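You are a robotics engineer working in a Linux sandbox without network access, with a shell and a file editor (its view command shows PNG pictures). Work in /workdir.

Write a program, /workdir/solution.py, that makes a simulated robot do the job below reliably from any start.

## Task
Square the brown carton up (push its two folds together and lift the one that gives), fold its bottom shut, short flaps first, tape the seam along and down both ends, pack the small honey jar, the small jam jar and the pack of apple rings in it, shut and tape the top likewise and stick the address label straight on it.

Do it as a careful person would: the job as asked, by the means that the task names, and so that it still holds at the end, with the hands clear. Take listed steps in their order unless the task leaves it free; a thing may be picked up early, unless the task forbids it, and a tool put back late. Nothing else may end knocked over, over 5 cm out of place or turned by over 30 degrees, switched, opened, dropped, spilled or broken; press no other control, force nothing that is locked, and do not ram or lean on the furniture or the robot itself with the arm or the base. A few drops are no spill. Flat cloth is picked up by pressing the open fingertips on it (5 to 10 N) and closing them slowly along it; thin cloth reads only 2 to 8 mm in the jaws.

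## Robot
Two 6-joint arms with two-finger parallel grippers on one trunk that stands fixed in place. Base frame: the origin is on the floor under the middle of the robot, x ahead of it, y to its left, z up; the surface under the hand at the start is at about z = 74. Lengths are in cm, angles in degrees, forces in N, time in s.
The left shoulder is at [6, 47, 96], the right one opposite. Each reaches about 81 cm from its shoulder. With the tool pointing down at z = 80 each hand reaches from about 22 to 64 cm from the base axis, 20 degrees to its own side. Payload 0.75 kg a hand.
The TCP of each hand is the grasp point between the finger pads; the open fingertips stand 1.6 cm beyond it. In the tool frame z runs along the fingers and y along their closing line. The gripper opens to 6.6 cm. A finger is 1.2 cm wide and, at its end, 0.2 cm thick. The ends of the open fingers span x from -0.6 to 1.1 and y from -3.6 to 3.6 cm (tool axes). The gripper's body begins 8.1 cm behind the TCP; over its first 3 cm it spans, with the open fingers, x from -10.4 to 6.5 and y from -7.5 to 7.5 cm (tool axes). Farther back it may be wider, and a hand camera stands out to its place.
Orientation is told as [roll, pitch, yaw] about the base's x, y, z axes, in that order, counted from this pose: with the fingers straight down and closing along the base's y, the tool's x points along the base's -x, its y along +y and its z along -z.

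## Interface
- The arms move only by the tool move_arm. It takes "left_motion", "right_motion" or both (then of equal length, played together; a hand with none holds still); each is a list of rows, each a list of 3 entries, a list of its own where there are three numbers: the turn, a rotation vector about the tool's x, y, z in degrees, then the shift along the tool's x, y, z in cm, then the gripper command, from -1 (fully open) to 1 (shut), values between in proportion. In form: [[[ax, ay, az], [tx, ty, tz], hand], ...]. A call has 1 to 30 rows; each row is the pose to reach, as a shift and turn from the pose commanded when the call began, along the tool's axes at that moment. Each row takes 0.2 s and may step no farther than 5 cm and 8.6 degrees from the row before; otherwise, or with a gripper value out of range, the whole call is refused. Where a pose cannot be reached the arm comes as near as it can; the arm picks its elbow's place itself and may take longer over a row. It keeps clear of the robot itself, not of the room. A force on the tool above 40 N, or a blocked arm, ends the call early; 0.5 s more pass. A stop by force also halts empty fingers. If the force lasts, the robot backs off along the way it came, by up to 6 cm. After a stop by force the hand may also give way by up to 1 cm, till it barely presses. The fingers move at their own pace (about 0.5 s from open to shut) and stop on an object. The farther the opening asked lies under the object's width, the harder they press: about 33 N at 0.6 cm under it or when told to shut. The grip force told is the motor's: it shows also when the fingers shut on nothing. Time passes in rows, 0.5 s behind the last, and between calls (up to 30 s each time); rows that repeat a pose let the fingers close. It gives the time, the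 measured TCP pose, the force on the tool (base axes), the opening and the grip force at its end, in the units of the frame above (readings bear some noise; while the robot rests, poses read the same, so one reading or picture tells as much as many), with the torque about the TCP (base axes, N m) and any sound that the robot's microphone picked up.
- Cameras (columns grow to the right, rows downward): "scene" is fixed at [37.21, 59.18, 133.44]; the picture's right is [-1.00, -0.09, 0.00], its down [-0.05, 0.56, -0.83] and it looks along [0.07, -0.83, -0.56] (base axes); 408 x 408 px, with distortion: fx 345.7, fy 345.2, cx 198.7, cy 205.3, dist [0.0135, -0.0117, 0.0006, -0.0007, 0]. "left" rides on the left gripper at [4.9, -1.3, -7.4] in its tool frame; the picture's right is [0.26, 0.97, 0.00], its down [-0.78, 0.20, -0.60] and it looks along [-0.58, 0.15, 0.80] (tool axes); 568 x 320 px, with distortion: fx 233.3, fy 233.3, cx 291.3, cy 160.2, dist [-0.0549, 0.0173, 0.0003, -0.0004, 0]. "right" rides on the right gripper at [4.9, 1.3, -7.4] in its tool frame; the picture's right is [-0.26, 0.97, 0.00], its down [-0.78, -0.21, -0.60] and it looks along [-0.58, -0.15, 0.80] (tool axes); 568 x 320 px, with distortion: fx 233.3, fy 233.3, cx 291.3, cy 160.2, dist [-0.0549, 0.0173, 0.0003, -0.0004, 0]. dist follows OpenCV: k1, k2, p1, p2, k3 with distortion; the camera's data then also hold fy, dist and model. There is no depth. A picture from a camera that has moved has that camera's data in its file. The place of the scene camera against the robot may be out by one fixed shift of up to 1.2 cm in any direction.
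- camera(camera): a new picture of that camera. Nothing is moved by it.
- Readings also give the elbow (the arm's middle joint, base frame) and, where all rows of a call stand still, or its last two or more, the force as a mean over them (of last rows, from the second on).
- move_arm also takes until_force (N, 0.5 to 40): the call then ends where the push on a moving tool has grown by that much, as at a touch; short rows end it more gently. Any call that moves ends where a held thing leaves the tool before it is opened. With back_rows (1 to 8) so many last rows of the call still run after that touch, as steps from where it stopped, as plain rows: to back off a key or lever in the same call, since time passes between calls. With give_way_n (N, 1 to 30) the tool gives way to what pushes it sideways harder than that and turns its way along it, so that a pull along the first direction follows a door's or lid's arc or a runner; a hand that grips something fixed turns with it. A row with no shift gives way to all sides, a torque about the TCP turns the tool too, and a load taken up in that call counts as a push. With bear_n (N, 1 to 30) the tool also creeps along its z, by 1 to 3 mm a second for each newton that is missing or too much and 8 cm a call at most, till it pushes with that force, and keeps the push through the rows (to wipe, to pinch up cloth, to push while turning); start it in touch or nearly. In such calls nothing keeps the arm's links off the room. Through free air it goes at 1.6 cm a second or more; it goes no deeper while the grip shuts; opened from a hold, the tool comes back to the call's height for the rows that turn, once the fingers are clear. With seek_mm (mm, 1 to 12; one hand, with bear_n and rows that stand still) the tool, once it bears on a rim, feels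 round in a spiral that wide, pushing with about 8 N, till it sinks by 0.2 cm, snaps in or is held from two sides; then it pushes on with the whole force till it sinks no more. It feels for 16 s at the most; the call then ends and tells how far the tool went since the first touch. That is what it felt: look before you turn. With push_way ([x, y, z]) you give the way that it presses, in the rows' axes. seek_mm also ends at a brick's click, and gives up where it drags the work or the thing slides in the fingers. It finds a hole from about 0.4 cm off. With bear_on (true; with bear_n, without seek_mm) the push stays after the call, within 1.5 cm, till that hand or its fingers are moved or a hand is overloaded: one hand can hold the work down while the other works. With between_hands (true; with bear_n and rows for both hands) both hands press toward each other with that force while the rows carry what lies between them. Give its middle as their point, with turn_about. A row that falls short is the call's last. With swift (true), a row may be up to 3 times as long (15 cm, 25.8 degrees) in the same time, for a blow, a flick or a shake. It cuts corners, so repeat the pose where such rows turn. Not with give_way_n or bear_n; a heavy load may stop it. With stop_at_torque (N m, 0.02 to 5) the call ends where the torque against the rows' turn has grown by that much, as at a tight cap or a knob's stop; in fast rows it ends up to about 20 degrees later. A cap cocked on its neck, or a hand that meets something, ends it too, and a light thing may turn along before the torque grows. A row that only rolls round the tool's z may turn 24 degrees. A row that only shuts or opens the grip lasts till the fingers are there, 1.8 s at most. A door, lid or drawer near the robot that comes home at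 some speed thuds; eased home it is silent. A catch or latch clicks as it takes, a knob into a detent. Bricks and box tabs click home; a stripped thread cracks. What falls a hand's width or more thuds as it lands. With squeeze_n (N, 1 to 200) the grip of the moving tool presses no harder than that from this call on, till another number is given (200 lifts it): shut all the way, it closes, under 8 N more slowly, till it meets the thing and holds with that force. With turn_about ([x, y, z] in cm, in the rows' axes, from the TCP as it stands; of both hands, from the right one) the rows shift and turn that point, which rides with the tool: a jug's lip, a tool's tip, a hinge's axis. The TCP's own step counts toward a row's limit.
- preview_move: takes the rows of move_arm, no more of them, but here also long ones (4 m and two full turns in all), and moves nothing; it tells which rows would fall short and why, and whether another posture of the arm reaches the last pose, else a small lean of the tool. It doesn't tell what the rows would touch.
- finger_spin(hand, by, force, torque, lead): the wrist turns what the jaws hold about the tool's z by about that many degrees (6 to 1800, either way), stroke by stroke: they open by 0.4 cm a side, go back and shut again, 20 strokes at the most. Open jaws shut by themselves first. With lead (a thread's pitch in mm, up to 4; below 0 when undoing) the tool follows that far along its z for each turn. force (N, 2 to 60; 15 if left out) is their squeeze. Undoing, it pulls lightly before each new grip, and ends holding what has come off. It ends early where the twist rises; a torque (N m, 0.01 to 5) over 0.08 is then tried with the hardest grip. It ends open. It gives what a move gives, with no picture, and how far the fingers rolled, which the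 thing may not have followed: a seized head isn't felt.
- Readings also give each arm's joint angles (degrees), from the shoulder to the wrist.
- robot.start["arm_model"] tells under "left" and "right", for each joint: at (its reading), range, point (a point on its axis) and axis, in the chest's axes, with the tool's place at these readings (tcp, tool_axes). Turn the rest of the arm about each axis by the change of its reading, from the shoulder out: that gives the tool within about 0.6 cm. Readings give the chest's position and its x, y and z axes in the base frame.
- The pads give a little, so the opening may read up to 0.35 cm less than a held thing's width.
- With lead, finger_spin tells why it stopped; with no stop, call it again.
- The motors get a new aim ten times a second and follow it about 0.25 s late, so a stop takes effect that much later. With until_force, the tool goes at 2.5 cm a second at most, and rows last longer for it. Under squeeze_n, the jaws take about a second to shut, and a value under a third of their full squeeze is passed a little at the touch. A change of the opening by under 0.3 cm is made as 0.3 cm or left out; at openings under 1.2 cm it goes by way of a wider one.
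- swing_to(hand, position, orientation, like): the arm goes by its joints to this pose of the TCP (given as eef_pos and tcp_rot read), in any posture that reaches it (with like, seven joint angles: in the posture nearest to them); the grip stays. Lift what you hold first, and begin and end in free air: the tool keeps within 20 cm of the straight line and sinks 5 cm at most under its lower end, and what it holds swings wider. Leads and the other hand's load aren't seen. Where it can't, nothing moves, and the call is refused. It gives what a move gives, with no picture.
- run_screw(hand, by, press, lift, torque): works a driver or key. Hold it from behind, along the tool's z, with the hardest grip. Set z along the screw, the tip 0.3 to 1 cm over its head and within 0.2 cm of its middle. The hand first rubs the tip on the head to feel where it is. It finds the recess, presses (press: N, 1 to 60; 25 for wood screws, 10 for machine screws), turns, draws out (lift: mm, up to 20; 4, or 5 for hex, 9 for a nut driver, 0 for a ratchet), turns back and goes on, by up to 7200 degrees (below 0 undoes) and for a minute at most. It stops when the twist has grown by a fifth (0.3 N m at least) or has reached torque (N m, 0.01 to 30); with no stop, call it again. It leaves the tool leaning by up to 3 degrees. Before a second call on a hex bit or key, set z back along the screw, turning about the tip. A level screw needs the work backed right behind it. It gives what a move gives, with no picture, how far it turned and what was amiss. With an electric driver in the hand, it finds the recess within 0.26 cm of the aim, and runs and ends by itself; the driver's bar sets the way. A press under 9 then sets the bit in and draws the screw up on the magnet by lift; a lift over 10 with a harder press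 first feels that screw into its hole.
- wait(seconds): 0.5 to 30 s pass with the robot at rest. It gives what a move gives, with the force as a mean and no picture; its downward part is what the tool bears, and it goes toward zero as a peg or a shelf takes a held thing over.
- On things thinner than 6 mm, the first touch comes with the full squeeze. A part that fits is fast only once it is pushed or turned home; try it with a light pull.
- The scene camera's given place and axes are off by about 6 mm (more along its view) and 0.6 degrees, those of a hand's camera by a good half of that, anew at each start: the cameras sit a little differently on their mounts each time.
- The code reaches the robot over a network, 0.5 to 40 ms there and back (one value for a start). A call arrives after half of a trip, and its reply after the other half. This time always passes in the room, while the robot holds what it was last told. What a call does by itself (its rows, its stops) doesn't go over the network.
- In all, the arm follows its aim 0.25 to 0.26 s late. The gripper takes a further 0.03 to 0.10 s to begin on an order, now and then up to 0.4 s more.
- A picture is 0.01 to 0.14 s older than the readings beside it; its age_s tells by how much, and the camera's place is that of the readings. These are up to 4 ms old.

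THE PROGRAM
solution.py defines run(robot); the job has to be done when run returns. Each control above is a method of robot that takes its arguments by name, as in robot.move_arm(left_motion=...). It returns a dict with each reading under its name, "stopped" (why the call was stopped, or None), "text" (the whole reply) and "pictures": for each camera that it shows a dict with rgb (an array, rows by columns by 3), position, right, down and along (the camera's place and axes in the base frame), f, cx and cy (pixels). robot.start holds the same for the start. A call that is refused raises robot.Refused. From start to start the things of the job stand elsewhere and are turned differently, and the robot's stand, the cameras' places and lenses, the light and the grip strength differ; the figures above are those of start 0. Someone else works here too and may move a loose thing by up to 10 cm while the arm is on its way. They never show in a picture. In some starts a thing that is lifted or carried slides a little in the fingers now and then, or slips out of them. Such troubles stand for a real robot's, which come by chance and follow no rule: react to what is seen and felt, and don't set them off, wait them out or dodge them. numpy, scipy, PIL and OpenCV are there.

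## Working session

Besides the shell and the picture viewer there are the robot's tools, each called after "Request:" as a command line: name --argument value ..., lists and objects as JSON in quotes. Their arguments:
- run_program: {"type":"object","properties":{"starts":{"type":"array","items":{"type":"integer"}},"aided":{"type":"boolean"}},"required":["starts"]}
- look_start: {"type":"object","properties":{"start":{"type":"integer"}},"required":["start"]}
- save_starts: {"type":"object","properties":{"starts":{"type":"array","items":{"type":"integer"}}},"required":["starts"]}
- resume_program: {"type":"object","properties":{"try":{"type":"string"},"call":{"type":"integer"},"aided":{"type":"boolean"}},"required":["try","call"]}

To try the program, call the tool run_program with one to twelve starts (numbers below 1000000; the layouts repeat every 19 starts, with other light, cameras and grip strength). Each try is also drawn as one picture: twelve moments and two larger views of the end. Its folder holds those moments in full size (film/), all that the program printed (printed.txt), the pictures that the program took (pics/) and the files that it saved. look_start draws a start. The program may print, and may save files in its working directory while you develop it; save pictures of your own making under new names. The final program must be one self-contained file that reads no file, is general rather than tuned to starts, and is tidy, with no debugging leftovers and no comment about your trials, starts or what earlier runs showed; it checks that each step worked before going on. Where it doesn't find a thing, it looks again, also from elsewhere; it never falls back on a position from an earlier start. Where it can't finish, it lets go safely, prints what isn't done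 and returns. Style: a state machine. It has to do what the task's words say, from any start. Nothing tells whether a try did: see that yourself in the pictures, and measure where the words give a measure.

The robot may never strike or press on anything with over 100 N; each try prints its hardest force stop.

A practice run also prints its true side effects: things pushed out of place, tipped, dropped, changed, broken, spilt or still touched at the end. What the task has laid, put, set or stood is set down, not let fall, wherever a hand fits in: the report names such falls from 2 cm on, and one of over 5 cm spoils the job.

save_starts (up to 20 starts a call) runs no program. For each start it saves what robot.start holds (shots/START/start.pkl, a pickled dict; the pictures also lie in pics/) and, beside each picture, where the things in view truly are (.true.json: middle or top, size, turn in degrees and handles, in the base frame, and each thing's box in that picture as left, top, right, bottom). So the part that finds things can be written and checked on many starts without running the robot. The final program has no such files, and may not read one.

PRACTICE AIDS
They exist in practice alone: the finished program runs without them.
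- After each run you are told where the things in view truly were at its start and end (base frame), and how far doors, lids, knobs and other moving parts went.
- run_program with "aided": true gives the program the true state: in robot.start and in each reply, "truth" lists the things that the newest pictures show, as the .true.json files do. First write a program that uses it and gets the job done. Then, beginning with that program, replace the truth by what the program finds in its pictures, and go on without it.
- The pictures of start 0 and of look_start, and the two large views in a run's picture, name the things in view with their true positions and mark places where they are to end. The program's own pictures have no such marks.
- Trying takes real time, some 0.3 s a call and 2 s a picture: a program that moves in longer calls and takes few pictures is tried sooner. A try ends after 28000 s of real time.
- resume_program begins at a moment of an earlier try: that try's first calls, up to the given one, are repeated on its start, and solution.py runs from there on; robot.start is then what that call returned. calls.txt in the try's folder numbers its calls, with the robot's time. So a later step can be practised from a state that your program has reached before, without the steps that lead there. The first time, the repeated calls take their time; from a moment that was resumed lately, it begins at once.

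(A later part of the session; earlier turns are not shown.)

Request:
run_program --starts '[304,316,309,311,29,307,310,312,313,314,303,17]' --aided true

```text
start 304: the program ran to its end; ended at 1248 s after 842 calls; force stops 0; side effects: none; picture: runs/085_start304/film.png
truly, at the start (base frame, cm): brown carton middle [49.7, -12.4, 74.2], turned -120.0 degrees; small honey jar middle [46.4, 12.6, 78.2], turned -84.0 degrees; brown carton inside top [46.1, -10.3, 81.3], turned -120.0 degrees; small jam jar middle [39.1, 11.8, 78.2], turned -84.0 degrees; pack of apple rings middle [31.8, 11.1, 78.3], turned -84.0 degrees; address label middle [58.0, 11.1, 81.5], turned -87.0 degrees; brown carton back bottom flap middle [35.5, -20.3, 75.1], turned to 0.0 degrees (shut 90.0, open 0.0); brown carton front bottom flap middle [42.5, -8.2, 74.2], turned to 0.0 degrees (shut 90.0, open 0.0); brown carton left bottom flap middle [44.3, -5.8, 74.8], turned to 0.0 degrees (shut 90.0, open 0.0); brown carton back wall middle [42.8, -24.5, 75.1], turned to 178.0 degrees (shut 90.0, open 0.0); brown carton left wall middle [51.2, -9.8, 74.8], turned to 2.0 degrees (shut 90.0, open 0.0); farm goods board middle [39.1, 11.8, 74.4], turned -84.0 degrees; brown carton back top flap middle [50.0, -28.7, 75.1], turned to 0.0 degrees (shut 90.0, open 0.0)
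truly, at the end (base frame, cm): brown carton middle [44.9, -13.6, 79.0], turned -50.0 degrees; address label middle [58.0, 11.1, 81.5], turned -87.0 degrees; brown carton right top flap middle [43.7, -23.3, 83.4], turned to 90.0 degrees (shut 90.0, open 0.0); brown carton back top flap middle [36.7, -20.6, 83.8], turned to 90.3 degrees (shut 90.0, open 0.0); red tape gun middle [44.7, -47.8, 76.9], turned 7.0 degrees; brown carton right wall middle [46.0, -26.0, 79.0], turned to 89.6 degrees (shut 90.0, open 0.0); brown carton back wall middle [34.0, -22.9, 79.0], turned to 90.4 degrees (shut 90.0, open 0.0); brown carton front top flap middle [42.2, -15.9, 83.8], turned to 90.3 degrees (shut 90.0, open 0.0); brown carton left top flap middle [35.2, -13.2, 83.4], turned to 90.0 degrees (shut 90.0, open 0.0); label feeder middle [61.5, 11.3, 77.7], turned -87.0 degrees; brown carton left wall middle [32.8, -10.5, 79.0], turned to 89.6 degrees (shut 90.0, open 0.0); farm goods board middle [39.1, 11.9, 74.4], turned -84.0 degrees
truly, parts that move: brown carton back bottom flap turns from 90 (shut) to 0 (open) degrees: 0 at the start, -1.5 to 90.3 on the way, 90.2 at the end; brown carton front bottom flap turns from 90 (shut) to 0 (open) degrees: 0 at the start, 0 to 90.4 on the way, 90.2 at the end; brown carton left bottom flap turns from 90 (shut) to 0 (open) degrees: 0 at the start, -0.2 to 101 on the way, 89.8 at the end; brown carton back wall turns from 90 (shut) to 0 (open) degrees: 178 at the start, 45 to 178 on the way, 90.4 at the end; brown carton left wall turns from 90 (shut) to 0 (open) degrees: 2 at the start, 2 to 135 on the way, 89.6 at the end; brown carton back top flap turns from 90 (shut) to 0 (open) degrees: 0 at the start, 0 to 90.4 on the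 way, 90.3 at the end; brown carton front top flap turns from 90 (shut) to 0 (open) degrees: 0 at the start, -0.1 to 90.4 on the way, 90.3 at the end; brown carton left top flap turns from 90 (shut) to 0 (open) degrees: 0 at the start, -1.9 to 101.6 on the way, 90 at the end

start 316: the program ran to its end; ended at 1208 s after 854 calls; force stops 1, the hardest at 40 N; side effects: none; picture: runs/085_start316/film.png
truly, at the start (base frame, cm): brown carton middle [44.7, -15.8, 74.2], turned -116.0 degrees; small honey jar middle [31.9, 17.5, 78.2], turned 61.0 degrees; brown carton inside top [40.9, -13.9, 81.3], turned -116.0 degrees; small jam jar middle [38.3, 14.0, 78.2], turned 61.0 degrees; pack of apple rings middle [44.8, 10.4, 78.3], turned 61.0 degrees; address label middle [56.6, 9.3, 81.5], turned -87.0 degrees; farm goods board middle [38.3, 14.0, 74.4], turned 61.0 degrees; brown carton back bottom flap middle [31.1, -24.7, 75.1], turned to 0.0 degrees (shut 90.0, open 0.0); brown carton front bottom flap middle [37.2, -12.1, 74.2], turned to 0.0 degrees (shut 90.0, open 0.0); brown carton left bottom flap middle [38.8, -9.6, 74.8], turned to 0.0 degrees (shut 90.0, open 0.0); brown carton back wall middle [38.6, -28.4, 75.1], turned to 178.0 degrees (shut 90.0, open 0.0); brown carton left wall middle [46.0, -13.1, 74.8], turned to 2.0 degrees (shut 90.0, open 0.0); label feeder middle [60.1, 9.5, 77.7], turned -87.0 degrees; brown carton left top flap middle [53.2, -16.5, 74.8], turned to 0.0 degrees (shut 90.0, open 0.0); brown carton back top flap middle [46.2, -32.0, 75.1], turned to 0.0 degrees (shut 90.0, open 0.0); brown carton front top flap middle [52.3, -19.4, 74.2], turned to 0.0 degrees (shut 90.0, open 0.0)
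truly, at the end (base frame, cm): brown carton middle [45.3, -12.8, 79.0], turned -50.0 degrees; address label middle [56.6, 9.3, 81.5], turned -87.0 degrees; brown carton right top flap middle [44.1, -22.5, 83.4], turned to 90.0 degrees (shut 90.0, open 0.0); brown carton back top flap middle [37.1, -19.8, 83.8], turned to 90.3 degrees (shut 90.0, open 0.0); brown carton right wall middle [46.4, -25.2, 79.0], turned to 89.7 degrees (shut 90.0, open 0.0); red tape gun middle [45.1, -49.1, 76.9], turned 0.0 degrees; brown carton back wall middle [34.3, -22.1, 79.0], turned to 90.3 degrees (shut 90.0, open 0.0); brown carton front top flap middle [42.6, -15.1, 83.8], turned to 90.3 degrees (shut 90.0, open 0.0); brown carton left top flap middle [35.6, -12.4, 83.4], turned to 90.0 degrees (shut 90.0, open 0.0); brown carton left wall middle [33.2, -9.7, 79.0], turned to 89.7 degrees (shut 90.0, open 0.0); label feeder middle [60.1, 9.5, 77.7], turned -87.0 degrees; farm goods board middle [38.4, 14.0, 74.4], turned 61.0 degrees
truly, parts that move: brown carton back bottom flap turns from 90 (shut) to 0 (open) degrees: 0 at the start, -1.5 to 90.3 on the way, 90.2 at the end; brown carton front bottom flap turns from 90 (shut) to 0 (open) degrees: 0 at the start, 0 to 90.4 on the way, 90.2 at the end; brown carton left bottom flap turns from 90 (shut) to 0 (open) degrees: 0 at the start, -0.1 to 103.7 on the way, 89.8 at the end; brown carton back wall turns from 90 (shut) to 0 (open) degrees: 178 at the start, 45 to 178 on the way, 90.3 at the end; brown carton left wall turns from 90 (shut) to 0 (open) degrees: 2 at the start, 2 to 135 on the way, 89.7 at the end; brown carton left top flap turns from 90 (shut) to 0 (open) degrees: 0 at the start, -2.6 to 102.9 on the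 way, 90 at the end; brown carton back top flap turns from 90 (shut) to 0 (open) degrees: 0 at the start, -0.3 to 90.4 on the way, 90.3 at the end; brown carton front top flap turns from 90 (shut) to 0 (open) degrees: 0 at the start, -1.2 to 90.3 on the way, 90.3 at the end

start 309: the program ran to its end; ended at 1102 s after 769 calls; force stops 1, the hardest at 45 N; side effects: parcel honey was dropped, not set down; picture: runs/085_start309/film.png
truly, at the start (base frame, cm): small honey jar middle [51.8, 6.0, 78.2], turned -119.0 degrees; brown carton inside top [49.7, -19.4, 81.3], turned -92.0 degrees; small jam jar middle [45.4, 9.5, 78.2], turned -119.0 degrees; pack of apple rings middle [39.0, 13.1, 78.3], turned -119.0 degrees; address label middle [63.1, 9.8, 81.5], turned -111.0 degrees; farm goods board middle [45.4, 9.5, 74.4], turned -119.0 degrees; brown carton left bottom flap middle [46.0, -16.3, 74.8], turned to 0.0 degrees (shut 90.0, open 0.0); brown carton front bottom flap middle [45.5, -19.3, 74.2], turned to 0.0 degrees (shut 90.0, open 0.0); brown carton back bottom flap middle [45.1, -33.3, 75.1], turned to 0.0 degrees (shut 90.0, open 0.0); brown carton left wall middle [53.9, -16.5, 74.8], turned to 2.0 degrees (shut 90.0, open 0.0); brown carton right bottom flap middle [45.4, -36.3, 74.4], turned to -0.0 degrees (shut 90.0, open 0.0); brown carton back wall middle [53.5, -33.5, 75.1], turned to 178.0 degrees (shut 90.0, open 0.0); brown carton right wall middle [53.4, -36.6, 74.4], turned to 2.0 degrees (shut 90.0, open 0.0); brown carton left top flap middle [61.9, -16.8, 74.8], turned to 0.0 degrees (shut 90.0, open 0.0); brown carton front top flap middle [62.2, -19.8, 74.2], turned to 0.0 degrees (shut 90.0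, open 0.0); brown carton back top flap middle [61.9, -33.8, 75.1], turned to 0.0 degrees (shut 90.0, open 0.0)
truly, at the end (base frame, cm): brown carton middle [45.6, -12.5, 79.0], turned -48.0 degrees; address label middle [63.1, 9.8, 81.5], turned -111.0 degrees; farm goods board middle [45.5, 9.5, 74.4], turned -119.0 degrees; brown carton left top flap middle [35.8, -12.3, 83.4], turned to 90.0 degrees (shut 90.0, open 0.0); brown carton left wall middle [33.4, -9.7, 79.0], turned to 89.7 degrees (shut 90.0, open 0.0); brown carton front top flap middle [42.9, -14.9, 83.8], turned to 90.3 degrees (shut 90.0, open 0.0); label feeder middle [66.4, 8.6, 77.7], turned -111.0 degrees; brown carton back top flap middle [37.5, -19.7, 83.8], turned to 90.3 degrees (shut 90.0, open 0.0); brown carton right top flap middle [44.6, -22.2, 83.4], turned to 90.0 degrees (shut 90.0, open 0.0); brown carton right wall middle [47.0, -24.9, 79.0], turned to 89.7 degrees (shut 90.0, open 0.0); brown carton back wall middle [34.9, -22.1, 79.0], turned to 90.3 degrees (shut 90.0, open 0.0); red tape gun middle [50.8, -53.8, 76.9], turned 2.0 degrees
truly, parts that move: brown carton left bottom flap turns from 90 (shut) to 0 (open) degrees: 0 at the start, 0 to 99.5 on the way, 89.7 at the end; brown carton front bottom flap turns from 90 (shut) to 0 (open) degrees: 0 at the start, -0.2 to 90.4 on the way, 90 at the end; brown carton back bottom flap turns from 90 (shut) to 0 (open) degrees: 0 at the start, -1.5 to 90.4 on the way, 90 at the end; brown carton left wall turns from 90 (shut) to 0 (open) degrees: 2 at the start, 2 to 135 on the way, 89.7 at the end; brown carton right bottom flap turns from 90 (shut) to 0 (open) degrees: -0 at the start, -0 to 103.5 on the way, 89.7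 at the end; brown carton back wall turns from 90 (shut) to 0 (open) degrees: 178 at the start, 45 to 178 on the way, 90.3 at the end; brown carton right wall turns from 90 (shut) to 0 (open) degrees: 2 at the start, 2 to 135 on the way, 89.7 at the end; brown carton left top flap turns from 90 (shut) to 0 (open) degrees: 0 at the start, -2.1 to 100.6 on the way, 90 at the end

start 311: the program ran to its end; ended at 1440 s after 1033 calls; force stops 0; side effects: none; picture: runs/085_start311/film.png
truly, at the start (base frame, cm): brown carton middle [50.6, -15.6, 74.2], turned -70.0 degrees; small honey jar middle [45.4, 9.5, 78.2], turned -89.0 degrees; brown carton inside top [46.7, -17.1, 81.3], turned -70.0 degrees; small jam jar middle [38.1, 9.4, 78.2], turned -89.0 degrees; pack of apple rings middle [30.7, 9.3, 78.3], turned -89.0 degrees; address label middle [57.6, 8.6, 81.5], turned -89.0 degrees; farm goods board middle [38.1, 9.4, 74.4], turned -89.0 degrees; brown carton left bottom flap middle [42.1, -15.6, 74.8], turned to 0.0 degrees (shut 90.0, open 0.0); brown carton front bottom flap middle [42.8, -18.5, 74.2], turned to 0.0 degrees (shut 90.0, open 0.0); label feeder middle [61.1, 8.6, 77.7], turned -89.0 degrees; brown carton back bottom flap middle [47.6, -31.6, 75.1], turned to 0.0 degrees (shut 90.0, open 0.0); brown carton left wall middle [49.6, -12.8, 74.8], turned to 2.0 degrees (shut 90.0, open 0.0); brown carton back wall middle [55.5, -28.7, 75.1], turned to 178.0 degrees (shut 90.0, open 0.0); brown carton left top flap middle [57.1, -10.0, 74.8], turned to 0.0 degrees (shut 90.0, open 0.0); brown carton front top flap middle [58.5, -12.7, 74.2], turned to 0.0 degrees (shut 90.0, open 0.0); brown carton back top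 flap middle [63.3, -25.8, 75.1], turned to 0.0 degrees (shut 90.0, open 0.0)
truly, at the end (base frame, cm): brown carton middle [44.6, -12.9, 79.0], turned -50.0 degrees; address label middle [57.6, 8.6, 81.5], turned -89.0 degrees; farm goods board middle [38.1, 9.4, 74.4], turned -89.0 degrees; label feeder middle [61.1, 8.6, 77.7], turned -89.0 degrees; brown carton left top flap middle [34.9, -12.4, 83.4], turned to 90.0 degrees (shut 90.0, open 0.0); brown carton left wall middle [32.6, -9.7, 79.0], turned to 89.6 degrees (shut 90.0, open 0.0); brown carton front top flap middle [41.9, -15.2, 83.8], turned to 90.3 degrees (shut 90.0, open 0.0); red tape gun middle [43.1, -55.4, 76.9], turned 9.0 degrees; brown carton right top flap middle [43.3, -22.6, 83.4], turned to 90.0 degrees (shut 90.0, open 0.0); brown carton right wall middle [45.6, -25.4, 79.0], turned to 89.6 degrees (shut 90.0, open 0.0); brown carton back top flap middle [36.3, -19.9, 83.8], turned to 90.3 degrees (shut 90.0, open 0.0); brown carton back wall middle [33.6, -22.1, 79.0], turned to 90.4 degrees (shut 90.0, open 0.0)
truly, parts that move: brown carton left bottom flap turns from 90 (shut) to 0 (open) degrees: 0 at the start, -0.1 to 101.6 on the way, 89.7 at the end; brown carton front bottom flap turns from 90 (shut) to 0 (open) degrees: 0 at the start, 0 to 90.3 on the way, 90 at the end; brown carton back bottom flap turns from 90 (shut) to 0 (open) degrees: 0 at the start, -1.5 to 90.4 on the way, 90.1 at the end; brown carton left wall turns from 90 (shut) to 0 (open) degrees: 2 at the start, 2 to 135 on the way, 89.6 at the end; brown carton back wall turns from 90 (shut) to 0 (open) degrees: 178 at the start, 45 to 178 on the way, 90.4 at the end; brown carton left top flap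 turns from 90 (shut) to 0 (open) degrees: 0 at the start, -1.5 to 102.9 on the way, 90 at the end; brown carton front top flap turns from 90 (shut) to 0 (open) degrees: 0 at the start, -0.9 to 90.4 on the way, 90.3 at the end; brown carton back top flap turns from 90 (shut) to 0 (open) degrees: 0 at the start, 0 to 90.4 on the way, 90.3 at the end

start 29: the program ran to its end; ended at 1399 s after 1138 calls; force stops 0; side effects: none; picture: runs/085_start29/film.png
truly, at the start (base frame, cm): brown carton middle [51.5, -4.3, 74.2], turned -94.0 degrees; small honey jar middle [37.1, 23.2, 78.2], turned -23.0 degrees; brown carton inside top [47.3, -4.1, 81.3], turned -94.0 degrees; small jam jar middle [34.2, 16.5, 78.2], turned -23.0 degrees; pack of apple rings middle [31.3, 9.7, 78.3], turned -23.0 degrees; address label middle [53.9, 15.6, 81.5], turned -79.0 degrees; brown carton front bottom flap middle [43.1, -3.8, 74.2], turned to 0.0 degrees (shut 90.0, open 0.0); brown carton back bottom flap middle [42.3, -17.8, 75.1], turned to 0.0 degrees (shut 90.0, open 0.0); brown carton left bottom flap middle [43.7, -0.8, 74.8], turned to 0.0 degrees (shut 90.0, open 0.0); farm goods board middle [34.2, 16.5, 74.4], turned -23.0 degrees; brown carton left wall middle [51.7, -1.3, 74.8], turned to 2.0 degrees (shut 90.0, open 0.0); brown carton back wall middle [50.6, -18.3, 75.1], turned to 178.0 degrees (shut 90.0, open 0.0); label feeder middle [57.3, 16.3, 77.7], turned -79.0 degrees; brown carton left top flap middle [59.7, -1.8, 74.8], turned to 0.0 degrees (shut 90.0, open 0.0); brown carton front top flap middle [59.9, -4.8, 74.2], turned to 0.0 degrees (shut 90.0, open 0.0); brown carton back top flap middle [59.0, -18.8, 75.1],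 turned to 0.0 degrees (shut 90.0, open 0.0)
truly, at the end (base frame, cm): brown carton middle [44.3, -12.0, 79.0], turned -50.0 degrees; small honey jar middle [73.0, -6.9, 76.4], turned 162.0 degrees; brown carton inside top [38.8, -16.6, 74.8], turned -50.0 degrees; small jam jar middle [34.1, 16.6, 78.2], turned -23.0 degrees; pack of apple rings middle [31.3, 9.8, 78.3], turned -23.0 degrees; address label middle [53.9, 15.6, 81.5], turned -79.0 degrees; brown carton right top flap middle [45.4, -24.4, 87.0], turned to 0.0 degrees (shut 90.0, open 0.0); brown carton back top flap middle [33.3, -21.3, 87.4], turned to -0.3 degrees (shut 90.0, open 0.0); red tape gun middle [43.3, -37.5, 76.9], turned 9.0 degrees; brown carton right wall middle [45.4, -24.5, 79.0], turned to 89.7 degrees (shut 90.0, open 0.0); brown carton front top flap middle [44.3, -12.0, 87.4], turned to -0.2 degrees (shut 90.0, open 0.0); brown carton back wall middle [33.3, -21.3, 79.0], turned to 90.3 degrees (shut 90.0, open 0.0); brown carton right bottom flap middle [43.1, -21.7, 74.6], turned to 89.9 degrees (shut 90.0, open 0.0); brown carton left top flap middle [32.3, -8.9, 87.0], turned to -0.0 degrees (shut 90.0, open 0.0); brown carton back bottom flap middle [36.1, -19.0, 74.2], turned to 90.2 degrees (shut 90.0, open 0.0); brown carton front bottom flap middle [41.6, -14.3, 74.2], turned to 90.2 degrees (shut 90.0, open 0.0)
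truly, parts that move: brown carton front bottom flap turns from 90 (shut) to 0 (open) degrees: 0 at the start, -0.2 to 90.4 on the way, 90.2 at the end; brown carton back bottom flap turns from 90 (shut) to 0 (open) degrees: 0 at the start, -1.5 to 90.4 on the way, 90.2 at the end; brown carton left bottom flap turns from 90 (shut) to 0 (open) degrees: 0 at the start, -0.1 to 103.1 on the way, 89.9 at the end; brown carton left wall turns from 90 (shut) to 0 (open) degrees: 2 at the start, 2 to 135 on the way, 89.7 at the end; brown carton back wall turns from 90 (shut) to 0 (open) degrees: 178 at the start, 45 to 178 on the way, 90.3 at the end; brown carton left top flap turns from 90 (shut) to 0 (open) degrees: 0 at the start, 0 to 0 on the way, -0 at the end; brown carton front top flap turns from 90 (shut) to 0 (open) degrees: 0 at the start, -1 to 2.3 on the way, -0.2 at the end; brown carton back top flap turns from 90 (shut) to 0 (open) degrees: 0 at the start, -0.5 to 2.6 on the way, -0.3 at the end

start 307: the program ran to its end; ended at 1378 s after 936 calls; force stops 0; side effects: none; picture: runs/085_start307/film.png
truly, at the start (base frame, cm): brown carton middle [50.0, -8.1, 74.2], turned -93.0 degrees; small honey jar middle [30.9, 12.2, 78.2], turned 116.0 degrees; brown carton inside top [45.8, -7.8, 81.3], turned -93.0 degrees; small jam jar middle [37.4, 15.3, 78.2], turned 116.0 degrees; pack of apple rings middle [44.1, 18.5, 78.3], turned 116.0 degrees; address label middle [56.6, 13.9, 81.5], turned -65.0 degrees; farm goods board middle [37.4, 15.3, 74.4], turned 116.0 degrees; brown carton back bottom flap middle [40.8, -21.5, 75.1], turned to 0.0 degrees (shut 90.0, open 0.0); label feeder middle [59.7, 15.4, 77.7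], turned -65.0 degrees; brown carton front bottom flap middle [41.7, -7.6, 74.2], turned to 0.0 degrees (shut 90.0, open 0.0); brown carton left bottom flap middle [42.2, -4.6, 74.8], turned to 0.0 degrees (shut 90.0, open 0.0); brown carton right bottom flap middle [41.0, -24.6, 74.4], turned to -0.0 degrees (shut 90.0, open 0.0); brown carton back wall middle [49.2, -22.0, 75.1], turned to 178.0 degrees (shut 90.0, open 0.0); brown carton left wall middle [50.2, -5.0, 74.8], turned to 2.0 degrees (shut 90.0, open 0.0); brown carton right wall middle [49.0, -25.0, 74.4], turned to 2.0 degrees (shut 90.0, open 0.0); brown carton back top flap middle [57.6, -22.5, 75.1], turned to 0.0 degrees (shut 90.0, open 0.0)
truly, at the end (base frame, cm): brown carton middle [45.2, -13.1, 79.0], turned -47.0 degrees; address label middle [56.6, 13.9, 81.5], turned -65.0 degrees; farm goods board middle [37.4, 15.3, 74.4], turned 116.0 degrees; label feeder middle [59.7, 15.4, 77.7], turned -65.0 degrees; brown carton left top flap middle [35.4, -13.2, 83.4], turned to 89.9 degrees (shut 90.0, open 0.0); brown carton front top flap middle [42.5, -15.5, 83.8], turned to 90.3 degrees (shut 90.0, open 0.0); brown carton left wall middle [33.0, -10.6, 79.0], turned to 89.6 degrees (shut 90.0, open 0.0); brown carton back top flap middle [37.3, -20.5, 83.8], turned to 90.3 degrees (shut 90.0, open 0.0); brown carton right top flap middle [44.4, -22.9, 83.4], turned to 90.0 degrees (shut 90.0, open 0.0); brown carton back wall middle [34.7, -22.9, 79.0], turned to 90.4 degrees (shut 90.0, open 0.0); red tape gun middle [44.7, -43.4, 76.9], turned 16.0 degrees
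truly, parts that move: brown carton back bottom flap turns from 90 (shut) to 0 (open) degrees: 0 at the start, -1.5 to 90.4 on the way, 90.1 at the end; brown carton front bottom flap turns from 90 (shut) to 0 (open) degrees: 0 at the start, 0 to 90.3 on the way, 90 at the end; brown carton left bottom flap turns from 90 (shut) to 0 (open) degrees: 0 at the start, -0.1 to 98.7 on the way, 89.7 at the end; brown carton right bottom flap turns from 90 (shut) to 0 (open) degrees: -0 at the start, -0.2 to 102.8 on the way, 89.7 at the end; brown carton back wall turns from 90 (shut) to 0 (open) degrees: 178 at the start, 45 to 178 on the way, 90.4 at the end; brown carton left wall turns from 90 (shut) to 0 (open) degrees: 2 at the start, 2 to 135 on the way, 89.6 at the end; brown carton right wall turns from 90 (shut) to 0 (open) degrees: 2 at the start, 2 to 135 on the way, 89.6 at the end; brown carton back top flap turns from 90 (shut) to 0 (open) degrees: 0 at the start, -0.1 to 90.4 on the way, 90.3 at the end

start 310: the program ran to its end; ended at 1430 s after 975 calls; force stops 0; side effects: none; picture: runs/085_start310/film.png
truly, at the start (base frame, cm): brown carton middle [45.3, -9.0, 74.2], turned -98.0 degrees; small honey jar middle [30.5, 23.9, 78.2], turned 7.0 degrees; brown carton inside top [41.1, -8.5, 81.3], turned -98.0 degrees; small jam jar middle [31.4, 16.7, 78.2], turned 7.0 degrees; pack of apple rings middle [32.3, 9.4, 78.3], turned 7.0 degrees; address label middle [57.7, 14.6, 81.5], turned -74.0 degrees; brown carton back bottom flap middle [35.1, -21.8, 75.1], turned to 0.0 degrees (shut 90.0, open 0.0); brown carton back wall middle [43.4, -22.9, 75.1], turned to 178.0 degrees (shut 90.0, open 0.0); brown carton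 front bottom flap middle [37.0, -7.9, 74.2], turned to 0.0 degrees (shut 90.0, open 0.0); brown carton left bottom flap middle [37.8, -5.0, 74.8], turned to 0.0 degrees (shut 90.0, open 0.0); brown carton left wall middle [45.7, -6.0, 74.8], turned to 2.0 degrees (shut 90.0, open 0.0); brown carton back top flap middle [51.7, -24.0, 75.1], turned to 0.0 degrees (shut 90.0, open 0.0); brown carton front top flap middle [53.6, -10.2, 74.2], turned to 0.0 degrees (shut 90.0, open 0.0); brown carton left top flap middle [53.6, -7.1, 74.8], turned to 0.0 degrees (shut 90.0, open 0.0); farm goods board middle [31.4, 16.7, 74.4], turned 7.0 degrees; label feeder middle [61.0, 15.5, 77.7], turned -74.0 degrees
truly, at the end (base frame, cm): brown carton middle [46.0, -12.8, 79.0], turned -51.0 degrees; address label middle [57.7, 14.6, 81.5], turned -74.0 degrees; brown carton right top flap middle [44.7, -22.5, 83.4], turned to 90.0 degrees (shut 90.0, open 0.0); red tape gun middle [43.5, -43.7, 76.9], turned 7.0 degrees; brown carton back top flap middle [37.7, -19.7, 83.8], turned to 90.2 degrees (shut 90.0, open 0.0); brown carton right wall middle [46.9, -25.2, 79.0], turned to 89.7 degrees (shut 90.0, open 0.0); brown carton back wall middle [34.9, -22.0, 79.0], turned to 90.3 degrees (shut 90.0, open 0.0); brown carton front top flap middle [43.2, -15.1, 83.8], turned to 90.3 degrees (shut 90.0, open 0.0); brown carton left top flap middle [36.3, -12.3, 83.4], turned to 90.0 degrees (shut 90.0, open 0.0); brown carton left wall middle [34.0, -9.5, 79.0], turned to 89.7 degrees (shut 90.0, open 0.0)
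truly, parts that move: brown carton back bottom flap turns from 90 (shut) to 0 (open) degrees: 0 at the start, -1.5 to 90.3 on the way, 90.1 at the end; brown carton back wall turns from 90 (shut) to 0 (open) degrees: 178 at the start, 45 to 178 on the way, 90.3 at the end; brown carton front bottom flap turns from 90 (shut) to 0 (open) degrees: 0 at the start, 0 to 90.4 on the way, 90.1 at the end; brown carton left bottom flap turns from 90 (shut) to 0 (open) degrees: 0 at the start, -0.2 to 102.3 on the way, 89.8 at the end; brown carton left wall turns from 90 (shut) to 0 (open) degrees: 2 at the start, 2 to 135 on the way, 89.7 at the end; brown carton back top flap turns from 90 (shut) to 0 (open) degrees: 0 at the start, -0.7 to 90.4 on the way, 90.2 at the end; brown carton front top flap turns from 90 (shut) to 0 (open) degrees: 0 at the start, -0.5 to 90.3 on the way, 90.3 at the end; brown carton left top flap turns from 90 (shut) to 0 (open) degrees: 0 at the start, -3.8 to 99.6 on the way, 90 at the end

start 312: the program ran to its end; ended at 1604 s after 1263 calls; force stops 0; side effects: parcel jam was dropped, not set down; picture: runs/085_start312/film.png
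truly, at the start (base frame, cm): brown carton middle [49.6, -10.2, 74.2], turned -86.0 degrees; small honey jar middle [50.3, 12.1, 78.2], turned -80.0 degrees; brown carton inside top [45.4, -10.5, 81.3], turned -86.0 degrees; small jam jar middle [43.1, 10.9, 78.2], turned -80.0 degrees; pack of apple rings middle [35.8, 9.6, 78.3], turned -80.0 degrees; address label middle [62.7, 11.4, 81.5], turned -83.0 degrees; brown carton back bottom flap middle [42.2, -24.7, 75.1], turned to 0.0 degrees (shut 90.0, open 0.0); brown carton front bottom flap middle [41.2, -10.8, 74.2], turned to 0.0 degrees (shut 90.0, open 0.0); brown carton left bottom flap middle [41.4, -7.7, 74.8], turned to 0.0 degrees (shut 90.0, open 0.0); brown carton back wall middle [50.5, -24.2, 75.1], turned to 178.0 degrees (shut 90.0, open 0.0); brown carton left wall middle [49.4, -7.2, 74.8], turned to 2.0 degrees (shut 90.0, open 0.0); brown carton back top flap middle [58.9, -23.6, 75.1], turned to 0.0 degrees (shut 90.0, open 0.0); brown carton front top flap middle [58.0, -9.7, 74.2], turned to 0.0 degrees (shut 90.0, open 0.0); brown carton left top flap middle [57.4, -6.7, 74.8], turned to 0.0 degrees (shut 90.0, open 0.0); red tape gun middle [51.8, -45.4, 76.9], turned 0.0 degrees; farm goods board middle [43.1, 10.9, 74.4], turned -80.0 degrees
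truly, at the end (base frame, cm): brown carton middle [43.3, -12.8, 79.0], turned -50.0 degrees; small honey jar middle [37.8, -11.7, 78.1], turned -115.0 degrees; small jam jar middle [48.4, -12.6, 76.5], turned 114.0 degrees; pack of apple rings middle [35.8, 11.1, 78.3], turned -85.0 degrees; address label middle [62.7, 11.4, 81.5], turned -83.0 degrees; brown carton right top flap middle [44.4, -25.3, 87.0], turned to -0.0 degrees (shut 90.0, open 0.0); brown carton back top flap middle [32.4, -22.1, 87.4], turned to -0.4 degrees (shut 90.0, open 0.0); brown carton right wall middle [44.4, -25.3, 79.0], turned to 89.6 degrees (shut 90.0, open 0.0); red tape gun middle [51.7, -44.7, 76.9], turned 9.0 degrees; brown carton back wall middle [32.4, -22.1, 79.0], turned to 90.4 degrees (shut 90.0, open 0.0); brown carton front top flap middle [43.4, -12.8, 87.4], turned to -0.4 degrees (shut 90.0, open 0.0); brown carton right bottom flap middle [42.1, -22.6, 74.6], turned to 89.8 degrees (shut 90.0, open 0.0); brown carton left top flap middle [31.3, -9.7, 87.0], turned to 0.0 degrees (shut 90.0, open 0.0); brown carton back bottom flap middle [35.1, -19.8, 74.2], turned to 90.2 degrees (shut 90.0, open 0.0); brown carton front bottom flap middle [40.6, -15.1, 74.2], turned to 90.2 degrees (shut 90.0, open 0.0); brown carton left wall middle [31.3, -9.7, 79.0], turned to 89.6 degrees (shut 90.0, open 0.0)
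truly, parts that move: brown carton back bottom flap turns from 90 (shut) to 0 (open) degrees: 0 at the start, -1.6 to 90.3 on the way, 90.2 at the end; brown carton front bottom flap turns from 90 (shut) to 0 (open) degrees: 0 at the start, -0.1 to 90.4 on the way, 90.2 at the end; brown carton left bottom flap turns from 90 (shut) to 0 (open) degrees: 0 at the start, 0 to 107.1 on the way, 89.8 at the end; brown carton back wall turns from 90 (shut) to 0 (open) degrees: 178 at the start, 45 to 178 on the way, 90.4 at the end; brown carton left wall turns from 90 (shut) to 0 (open) degrees: 2 at the start, 2 to 135 on the way, 89.6 at the end; brown carton back top flap turns from 90 (shut) to 0 (open) degrees: 0 at the start, -0.4 to 3.4 on the way, -0.4 at the end; brown carton front top flap turns from 90 (shut) to 0 (open) degrees: 0 at the start, -1.4 to 2.9 on the way, -0.4 at the end; brown carton left top flap turns from 90 (shut) to 0 (open) degrees: 0 at the start, 0 to 0 on the way, 0 at the end

start 313: the program ran to its end; ended at 2057 s after 1500 calls; force stops 2, the hardest at 40 N; side effects: parcel jam was dropped, not set down; picture: runs/085_start313/film.png
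truly, at the start (base frame, cm): brown carton middle [44.7, -21.6, 74.2], turned -103.0 degrees; small honey jar middle [46.3, 4.3, 78.2], turned -87.0 degrees; brown carton inside top [40.6, -20.6, 81.3], turned -103.0 degrees; small jam jar middle [39.0, 4.0, 78.2], turned -87.0 degrees; pack of apple rings middle [31.7, 3.6, 78.3], turned -87.0 degrees; address label middle [57.9, 2.1, 81.5], turned -116.0 degrees; farm goods board middle [39.0, 4.0, 74.4], turned -87.0 degrees; brown carton left bottom flap middle [37.6, -16.9, 74.8], turned to 0.0 degrees (shut 90.0, open 0.0); brown carton front bottom flap middle [36.6, -19.7, 74.2], turned to 0.0 degrees (shut 90.0, open 0.0); brown carton back bottom flap middle [33.5, -33.4, 75.1], turned to 0.0 degrees (shut 90.0, open 0.0); brown carton left wall middle [45.4, -18.6, 74.8], turned to 2.0 degrees (shut 90.0, open 0.0); label feeder middle [61.1, 0.6, 77.7], turned -116.0 degrees; brown carton back wall middle [41.7, -35.2, 75.1], turned to 178.0 degrees (shut 90.0, open 0.0); brown carton left top flap middle [53.2, -20.4, 74.8], turned to 0.0 degrees (shut 90.0, open 0.0); brown carton front top flap middle [52.9, -23.4, 74.2], turned to 0.0 degrees (shut 90.0, open 0.0); brown carton back top flap middle [49.8, -37.1, 75.1], turned to 0.0 degrees (shut 90.0, open 0.0)
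truly, at the end (base frame, cm): brown carton middle [45.0, -13.4, 79.0], turned -52.0 degrees; address label middle [57.9, 2.1, 81.5], turned -116.0 degrees; brown carton right top flap middle [43.4, -23.1, 83.4], turned to 90.0 degrees (shut 90.0, open 0.0); brown carton back top flap middle [36.6, -20.2, 83.8], turned to 90.3 degrees (shut 90.0, open 0.0); brown carton right wall middle [45.6, -25.9, 79.0], turned to 89.2 degrees (shut 90.0, open 0.0); brown carton back wall middle [33.8, -22.4, 79.0], turned to 90.8 degrees (shut 90.0, open 0.0); brown carton front top flap middle [42.2, -15.6, 83.8], turned to 90.3 degrees (shut 90.0, open 0.0); red tape gun middle [46.0, -53.6, 76.9], turned -5.0 degrees; brown carton left top flap middle [35.4, -12.6, 83.4], turned to 90.0 degrees (shut 90.0, open 0.0); brown carton left wall middle [33.1, -9.9, 79.0], turned to 89.2 degrees (shut 90.0, open 0.0)
truly, parts that move: brown carton left bottom flap turns from 90 (shut) to 0 (open) degrees: 0 at the start, -0.2 to 102.1 on the way, 89.7 at the end; brown carton front bottom flap turns from 90 (shut) to 0 (open) degrees: 0 at the start, 0 to 90.4 on the way, 90 at the end; brown carton back bottom flap turns from 90 (shut) to 0 (open) degrees: 0 at the start, -1.5 to 90.3 on the way, 90 at the end; brown carton left wall turns from 90 (shut) to 0 (open) degrees: 2 at the start, 2 to 135 on the way, 89.2 at the end; brown carton back wall turns from 90 (shut) to 0 (open) degrees: 178 at the start, 45 to 178 on the way, 90.8 at the end; brown carton left top flap turns from 90 (shut) to 0 (open) degrees: 0 at the start, -11.7 to 101.9 on the way, 90 at the end; brown carton front top flap turns from 90 (shut) to 0 (open) degrees: 0 at the start, -0.8 to 90.4 on the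 way, 90.3 at the end; brown carton back top flap turns from 90 (shut) to 0 (open) degrees: 0 at the start, 0 to 90.4 on the way, 90.3 at the end

start 314: the program ran to its end; ended at 1509 s after 1102 calls; force stops 0; side effects: none; picture: runs/085_start314/film.png
truly, at the start (base frame, cm): brown carton middle [51.5, -4.3, 74.2], turned -94.0 degrees; small honey jar middle [37.1, 23.2, 78.2], turned -23.0 degrees; brown carton inside top [47.3, -4.1, 81.3], turned -94.0 degrees; small jam jar middle [34.2, 16.5, 78.2], turned -23.0 degrees; pack of apple rings middle [31.3, 9.7, 78.3], turned -23.0 degrees; address label middle [53.9, 15.6, 81.5], turned -79.0 degrees; brown carton back bottom flap middle [42.3, -17.8, 75.1], turned to 0.0 degrees (shut 90.0, open 0.0); farm goods board middle [34.2, 16.5, 74.4], turned -23.0 degrees; brown carton front bottom flap middle [43.1, -3.8, 74.2], turned to 0.0 degrees (shut 90.0, open 0.0); brown carton left bottom flap middle [43.7, -0.8, 74.8], turned to 0.0 degrees (shut 90.0, open 0.0); brown carton back wall middle [50.6, -18.3, 75.1], turned to 178.0 degrees (shut 90.0, open 0.0); brown carton left wall middle [51.7, -1.3, 74.8], turned to 2.0 degrees (shut 90.0, open 0.0); label feeder middle [57.3, 16.3, 77.7], turned -79.0 degrees; red tape gun middle [43.1, -37.4, 76.9], turned 10.0 degrees; brown carton back top flap middle [59.0, -18.8, 75.1], turned to 0.0 degrees (shut 90.0, open 0.0); brown carton front top flap middle [59.9, -4.9, 74.2], turned to 0.0 degrees (shut 90.0, open 0.0)
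truly, at the end (base frame, cm): brown carton middle [45.1, -12.8, 79.0], turned -50.0 degrees; address label middle [53.9, 15.6, 81.5], turned -79.0 degrees; brown carton right top flap middle [43.9, -22.5, 83.4], turned to 90.0 degrees (shut 90.0, open 0.0); red tape gun middle [44.0, -37.8, 76.9], turned 3.0 degrees; brown carton back top flap middle [36.9, -19.8, 83.8], turned to 90.3 degrees (shut 90.0, open 0.0); brown carton right wall middle [46.2, -25.2, 79.0], turned to 89.6 degrees (shut 90.0, open 0.0); brown carton back wall middle [34.2, -22.1, 79.0], turned to 90.4 degrees (shut 90.0, open 0.0); brown carton front top flap middle [42.3, -15.1, 83.8], turned to 90.3 degrees (shut 90.0, open 0.0); brown carton left top flap middle [35.4, -12.4, 83.4], turned to 90.0 degrees (shut 90.0, open 0.0); brown carton left wall middle [33.0, -9.7, 79.0], turned to 89.6 degrees (shut 90.0, open 0.0); farm goods board middle [34.1, 16.6, 74.4], turned -24.0 degrees
truly, parts that move: brown carton back bottom flap turns from 90 (shut) to 0 (open) degrees: 0 at the start, -2 to 90.4 on the way, 90 at the end; brown carton front bottom flap turns from 90 (shut) to 0 (open) degrees: 0 at the start, 0 to 90.3 on the way, 90.1 at the end; brown carton left bottom flap turns from 90 (shut) to 0 (open) degrees: 0 at the start, -0.3 to 104.9 on the way, 89.8 at the end; brown carton back wall turns from 90 (shut) to 0 (open) degrees: 178 at the start, 45 to 178 on the way, 90.4 at the end; brown carton left wall turns from 90 (shut) to 0 (open) degrees: 2 at the start, 2 to 135 on the way, 89.6 at the end; brown carton back top flap turns from 90 (shut) to 0 (open) degrees: 0 at the start, -0.4 to 90.4 on the way, 90.3 at the end; brown carton front top flap turns from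 90 (shut) to 0 (open) degrees: 0 at the start, -0.9 to 90.4 on the way, 90.3 at the end; brown carton left top flap turns from 90 (shut) to 0 (open) degrees: 0 at the start, -2.6 to 104.3 on the way, 90 at the end

start 303: the program ran to its end; ended at 1296 s after 944 calls; force stops 1, the hardest at 40 N; side effects: none; picture: runs/085_start303/film.png
truly, at the start (base frame, cm): brown carton middle [45.4, -8.2, 74.2], turned -89.0 degrees; small honey jar middle [47.6, 20.8, 78.2], turned -74.0 degrees; brown carton inside top [41.2, -8.2, 81.3], turned -89.0 degrees; small jam jar middle [40.6, 18.8, 78.2], turned -74.0 degrees; pack of apple rings middle [33.5, 16.8, 78.3], turned -74.0 degrees; address label middle [57.8, 16.4, 81.5], turned -90.0 degrees; farm goods board middle [40.6, 18.8, 74.4], turned -74.0 degrees; brown carton left bottom flap middle [37.3, -5.3, 74.8], turned to 0.0 degrees (shut 90.0, open 0.0); brown carton front bottom flap middle [37.0, -8.3, 74.2], turned to 0.0 degrees (shut 90.0, open 0.0); brown carton back bottom flap middle [37.1, -22.3, 75.1], turned to 0.0 degrees (shut 90.0, open 0.0); brown carton left wall middle [45.3, -5.2, 74.8], turned to 2.0 degrees (shut 90.0, open 0.0); brown carton right bottom flap middle [37.5, -25.3, 74.4], turned to -0.0 degrees (shut 90.0, open 0.0); brown carton back wall middle [45.5, -22.2, 75.1], turned to 178.0 degrees (shut 90.0, open 0.0); brown carton right wall middle [45.5, -25.2, 74.4], turned to 2.0 degrees (shut 90.0, open 0.0); brown carton left top flap middle [53.3, -5.1, 74.8], turned to 0.0 degrees (shut 90.0, open 0.0); label feeder middle [61.3, 16.4, 77.7], turned -90.0 degrees
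truly, at the end (base frame, cm): brown carton middle [45.5, -13.4, 79.0], turned -51.0 degrees; address label middle [57.8, 16.4, 81.5], turned -90.0 degrees; farm goods board middle [40.6, 18.9, 74.4], turned -75.0 degrees; label feeder middle [61.3, 16.4, 77.7], turned -90.0 degrees; brown carton left top flap middle [35.8, -12.9, 83.4], turned to 90.0 degrees (shut 90.0, open 0.0); brown carton left wall middle [33.5, -10.2, 79.0], turned to 89.7 degrees (shut 90.0, open 0.0); brown carton front top flap middle [42.8, -15.7, 83.8], turned to 90.3 degrees (shut 90.0, open 0.0); brown carton back top flap middle [37.2, -20.3, 83.8], turned to 90.3 degrees (shut 90.0, open 0.0); brown carton right top flap middle [44.2, -23.1, 83.4], turned to 90.0 degrees (shut 90.0, open 0.0); brown carton back wall middle [34.5, -22.6, 79.0], turned to 90.3 degrees (shut 90.0, open 0.0)
truly, parts that move: brown carton left bottom flap turns from 90 (shut) to 0 (open) degrees: 0 at the start, -0.1 to 103.3 on the way, 89.7 at the end; brown carton front bottom flap turns from 90 (shut) to 0 (open) degrees: 0 at the start, -0.3 to 90.4 on the way, 90 at the end; brown carton back bottom flap turns from 90 (shut) to 0 (open) degrees: 0 at the start, -1.5 to 90.3 on the way, 90.2 at the end; brown carton left wall turns from 90 (shut) to 0 (open) degrees: 2 at the start, 2 to 135 on the way, 89.7 at the end; brown carton right bottom flap turns from 90 (shut) to 0 (open) degrees: -0 at the start, -0 to 105.2 on the way, 89.8 at the end; brown carton back wall turns from 90 (shut) to 0 (open) degrees: 178 at the start, 45 to 178 on the way, 90.3 at the end; brown carton right wall turns from 90 (shut) to 0 (open) degrees: 2 at the start, 2 to 135 on the way, 89.7 at the end; brown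 carton left top flap turns from 90 (shut) to 0 (open) degrees: 0 at the start, -1.3 to 101.3 on the way, 90 at the end

start 17: the program ran to its end; ended at 1626 s after 1268 calls; force stops 2, the hardest at 42 N; side effects: none; picture: runs/085_start17/film.png
truly, at the start (base frame, cm): brown carton middle [49.9, -20.8, 74.2], turned -85.0 degrees; small honey jar middle [44.7, 1.9, 78.2], turned -174.0 degrees; brown carton inside top [45.7, -21.2, 81.3], turned -85.0 degrees; small jam jar middle [44.0, 9.2, 78.2], turned -174.0 degrees; pack of apple rings middle [43.3, 16.6, 78.3], turned -174.0 degrees; address label middle [60.8, 9.0, 81.5], turned -95.0 degrees; farm goods board middle [44.0, 9.2, 74.4], turned -174.0 degrees; brown carton left bottom flap middle [41.7, -18.6, 74.8], turned to 0.0 degrees (shut 90.0, open 0.0); brown carton front bottom flap middle [41.6, -21.6, 74.2], turned to 0.0 degrees (shut 90.0, open 0.0); label feeder middle [64.3, 8.7, 77.7], turned -95.0 degrees; brown carton left wall middle [49.6, -17.8, 74.8], turned to 2.0 degrees (shut 90.0, open 0.0); brown carton back bottom flap middle [42.9, -35.5, 75.1], turned to 0.0 degrees (shut 90.0, open 0.0); brown carton right bottom flap middle [43.5, -38.5, 74.4], turned to -0.0 degrees (shut 90.0, open 0.0); brown carton back wall middle [51.2, -34.8, 75.1], turned to 178.0 degrees (shut 90.0, open 0.0); brown carton left top flap middle [57.6, -17.1, 74.8], turned to 0.0 degrees (shut 90.0, open 0.0); brown carton front top flap middle [58.2, -20.0, 74.2], turned to 0.0 degrees (shut 90.0, open 0.0)
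truly, at the end (base frame, cm): brown carton middle [45.3, -12.5, 79.0], turned -50.0 degrees; small honey jar middle [40.0, -12.2, 78.1], turned -59.0 degrees; brown carton inside top [39.8, -17.1, 74.8], turned -50.0 degrees; small jam jar middle [39.2, -9.7, 83.9], turned -145.0 degrees; pack of apple rings middle [43.3, 16.6, 78.3], turned -174.0 degrees; address label middle [60.8, 9.0, 81.5], turned -95.0 degrees; farm goods board middle [44.0, 9.2, 74.4], turned -174.0 degrees; brown carton left top flap middle [33.2, -9.3, 87.0], turned to -1.3 degrees (shut 90.0, open 0.0); brown carton front top flap middle [45.3, -12.5, 87.4], turned to -0.2 degrees (shut 90.0, open 0.0); label feeder middle [64.3, 8.7, 77.7], turned -95.0 degrees; brown carton left wall middle [33.2, -9.4, 79.0], turned to 89.7 degrees (shut 90.0, open 0.0); brown carton right top flap middle [46.4, -25.0, 87.0], turned to -0.0 degrees (shut 90.0, open 0.0); brown carton back top flap middle [34.3, -21.8, 87.4], turned to 0.0 degrees (shut 90.0, open 0.0); brown carton left bottom flap middle [35.5, -12.1, 74.5], turned to 89.7 degrees (shut 90.0, open 0.0); brown carton front bottom flap middle [42.5, -14.8, 74.2], turned to 90.0 degrees (shut 90.0, open 0.0); brown carton right wall middle [46.4, -25.0, 79.0], turned to 89.7 degrees (shut 90.0, open 0.0)
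truly, parts that move: brown carton left bottom flap turns from 90 (shut) to 0 (open) degrees: 0 at the start, 0 to 103.8 on the way, 89.7 at the end; brown carton front bottom flap turns from 90 (shut) to 0 (open) degrees: 0 at the start, -0.2 to 90.4 on the way, 90 at the end; brown carton left wall turns from 90 (shut) to 0 (open) degrees: 2 at the start, 2 to 135 on the way, 89.7 at the end; brown carton back bottom flap turns from 90 (shut) to 0 (open) degrees: 0 at the start, -1.5 to 90.4 on the way, 90 at the end; brown carton right bottom flap turns from 90 (shut) to 0 (open) degrees: -0 at the start, -0.2 to 106 on the way, 89.7 at the end; brown carton back wall turns from 90 (shut) to 0 (open) degrees: 178 at the start, 45 to 178 on the way, 90.3 at the end; brown carton left top flap turns from 90 (shut) to 0 (open) degrees: 0 at the start, -1.3 to 0 on the way, -1.3 at the end; brown carton front top flap turns from 90 (shut) to 0 (open) degrees: 0 at the start, -2 to 1.5 on the way, -0.2 at the end
```

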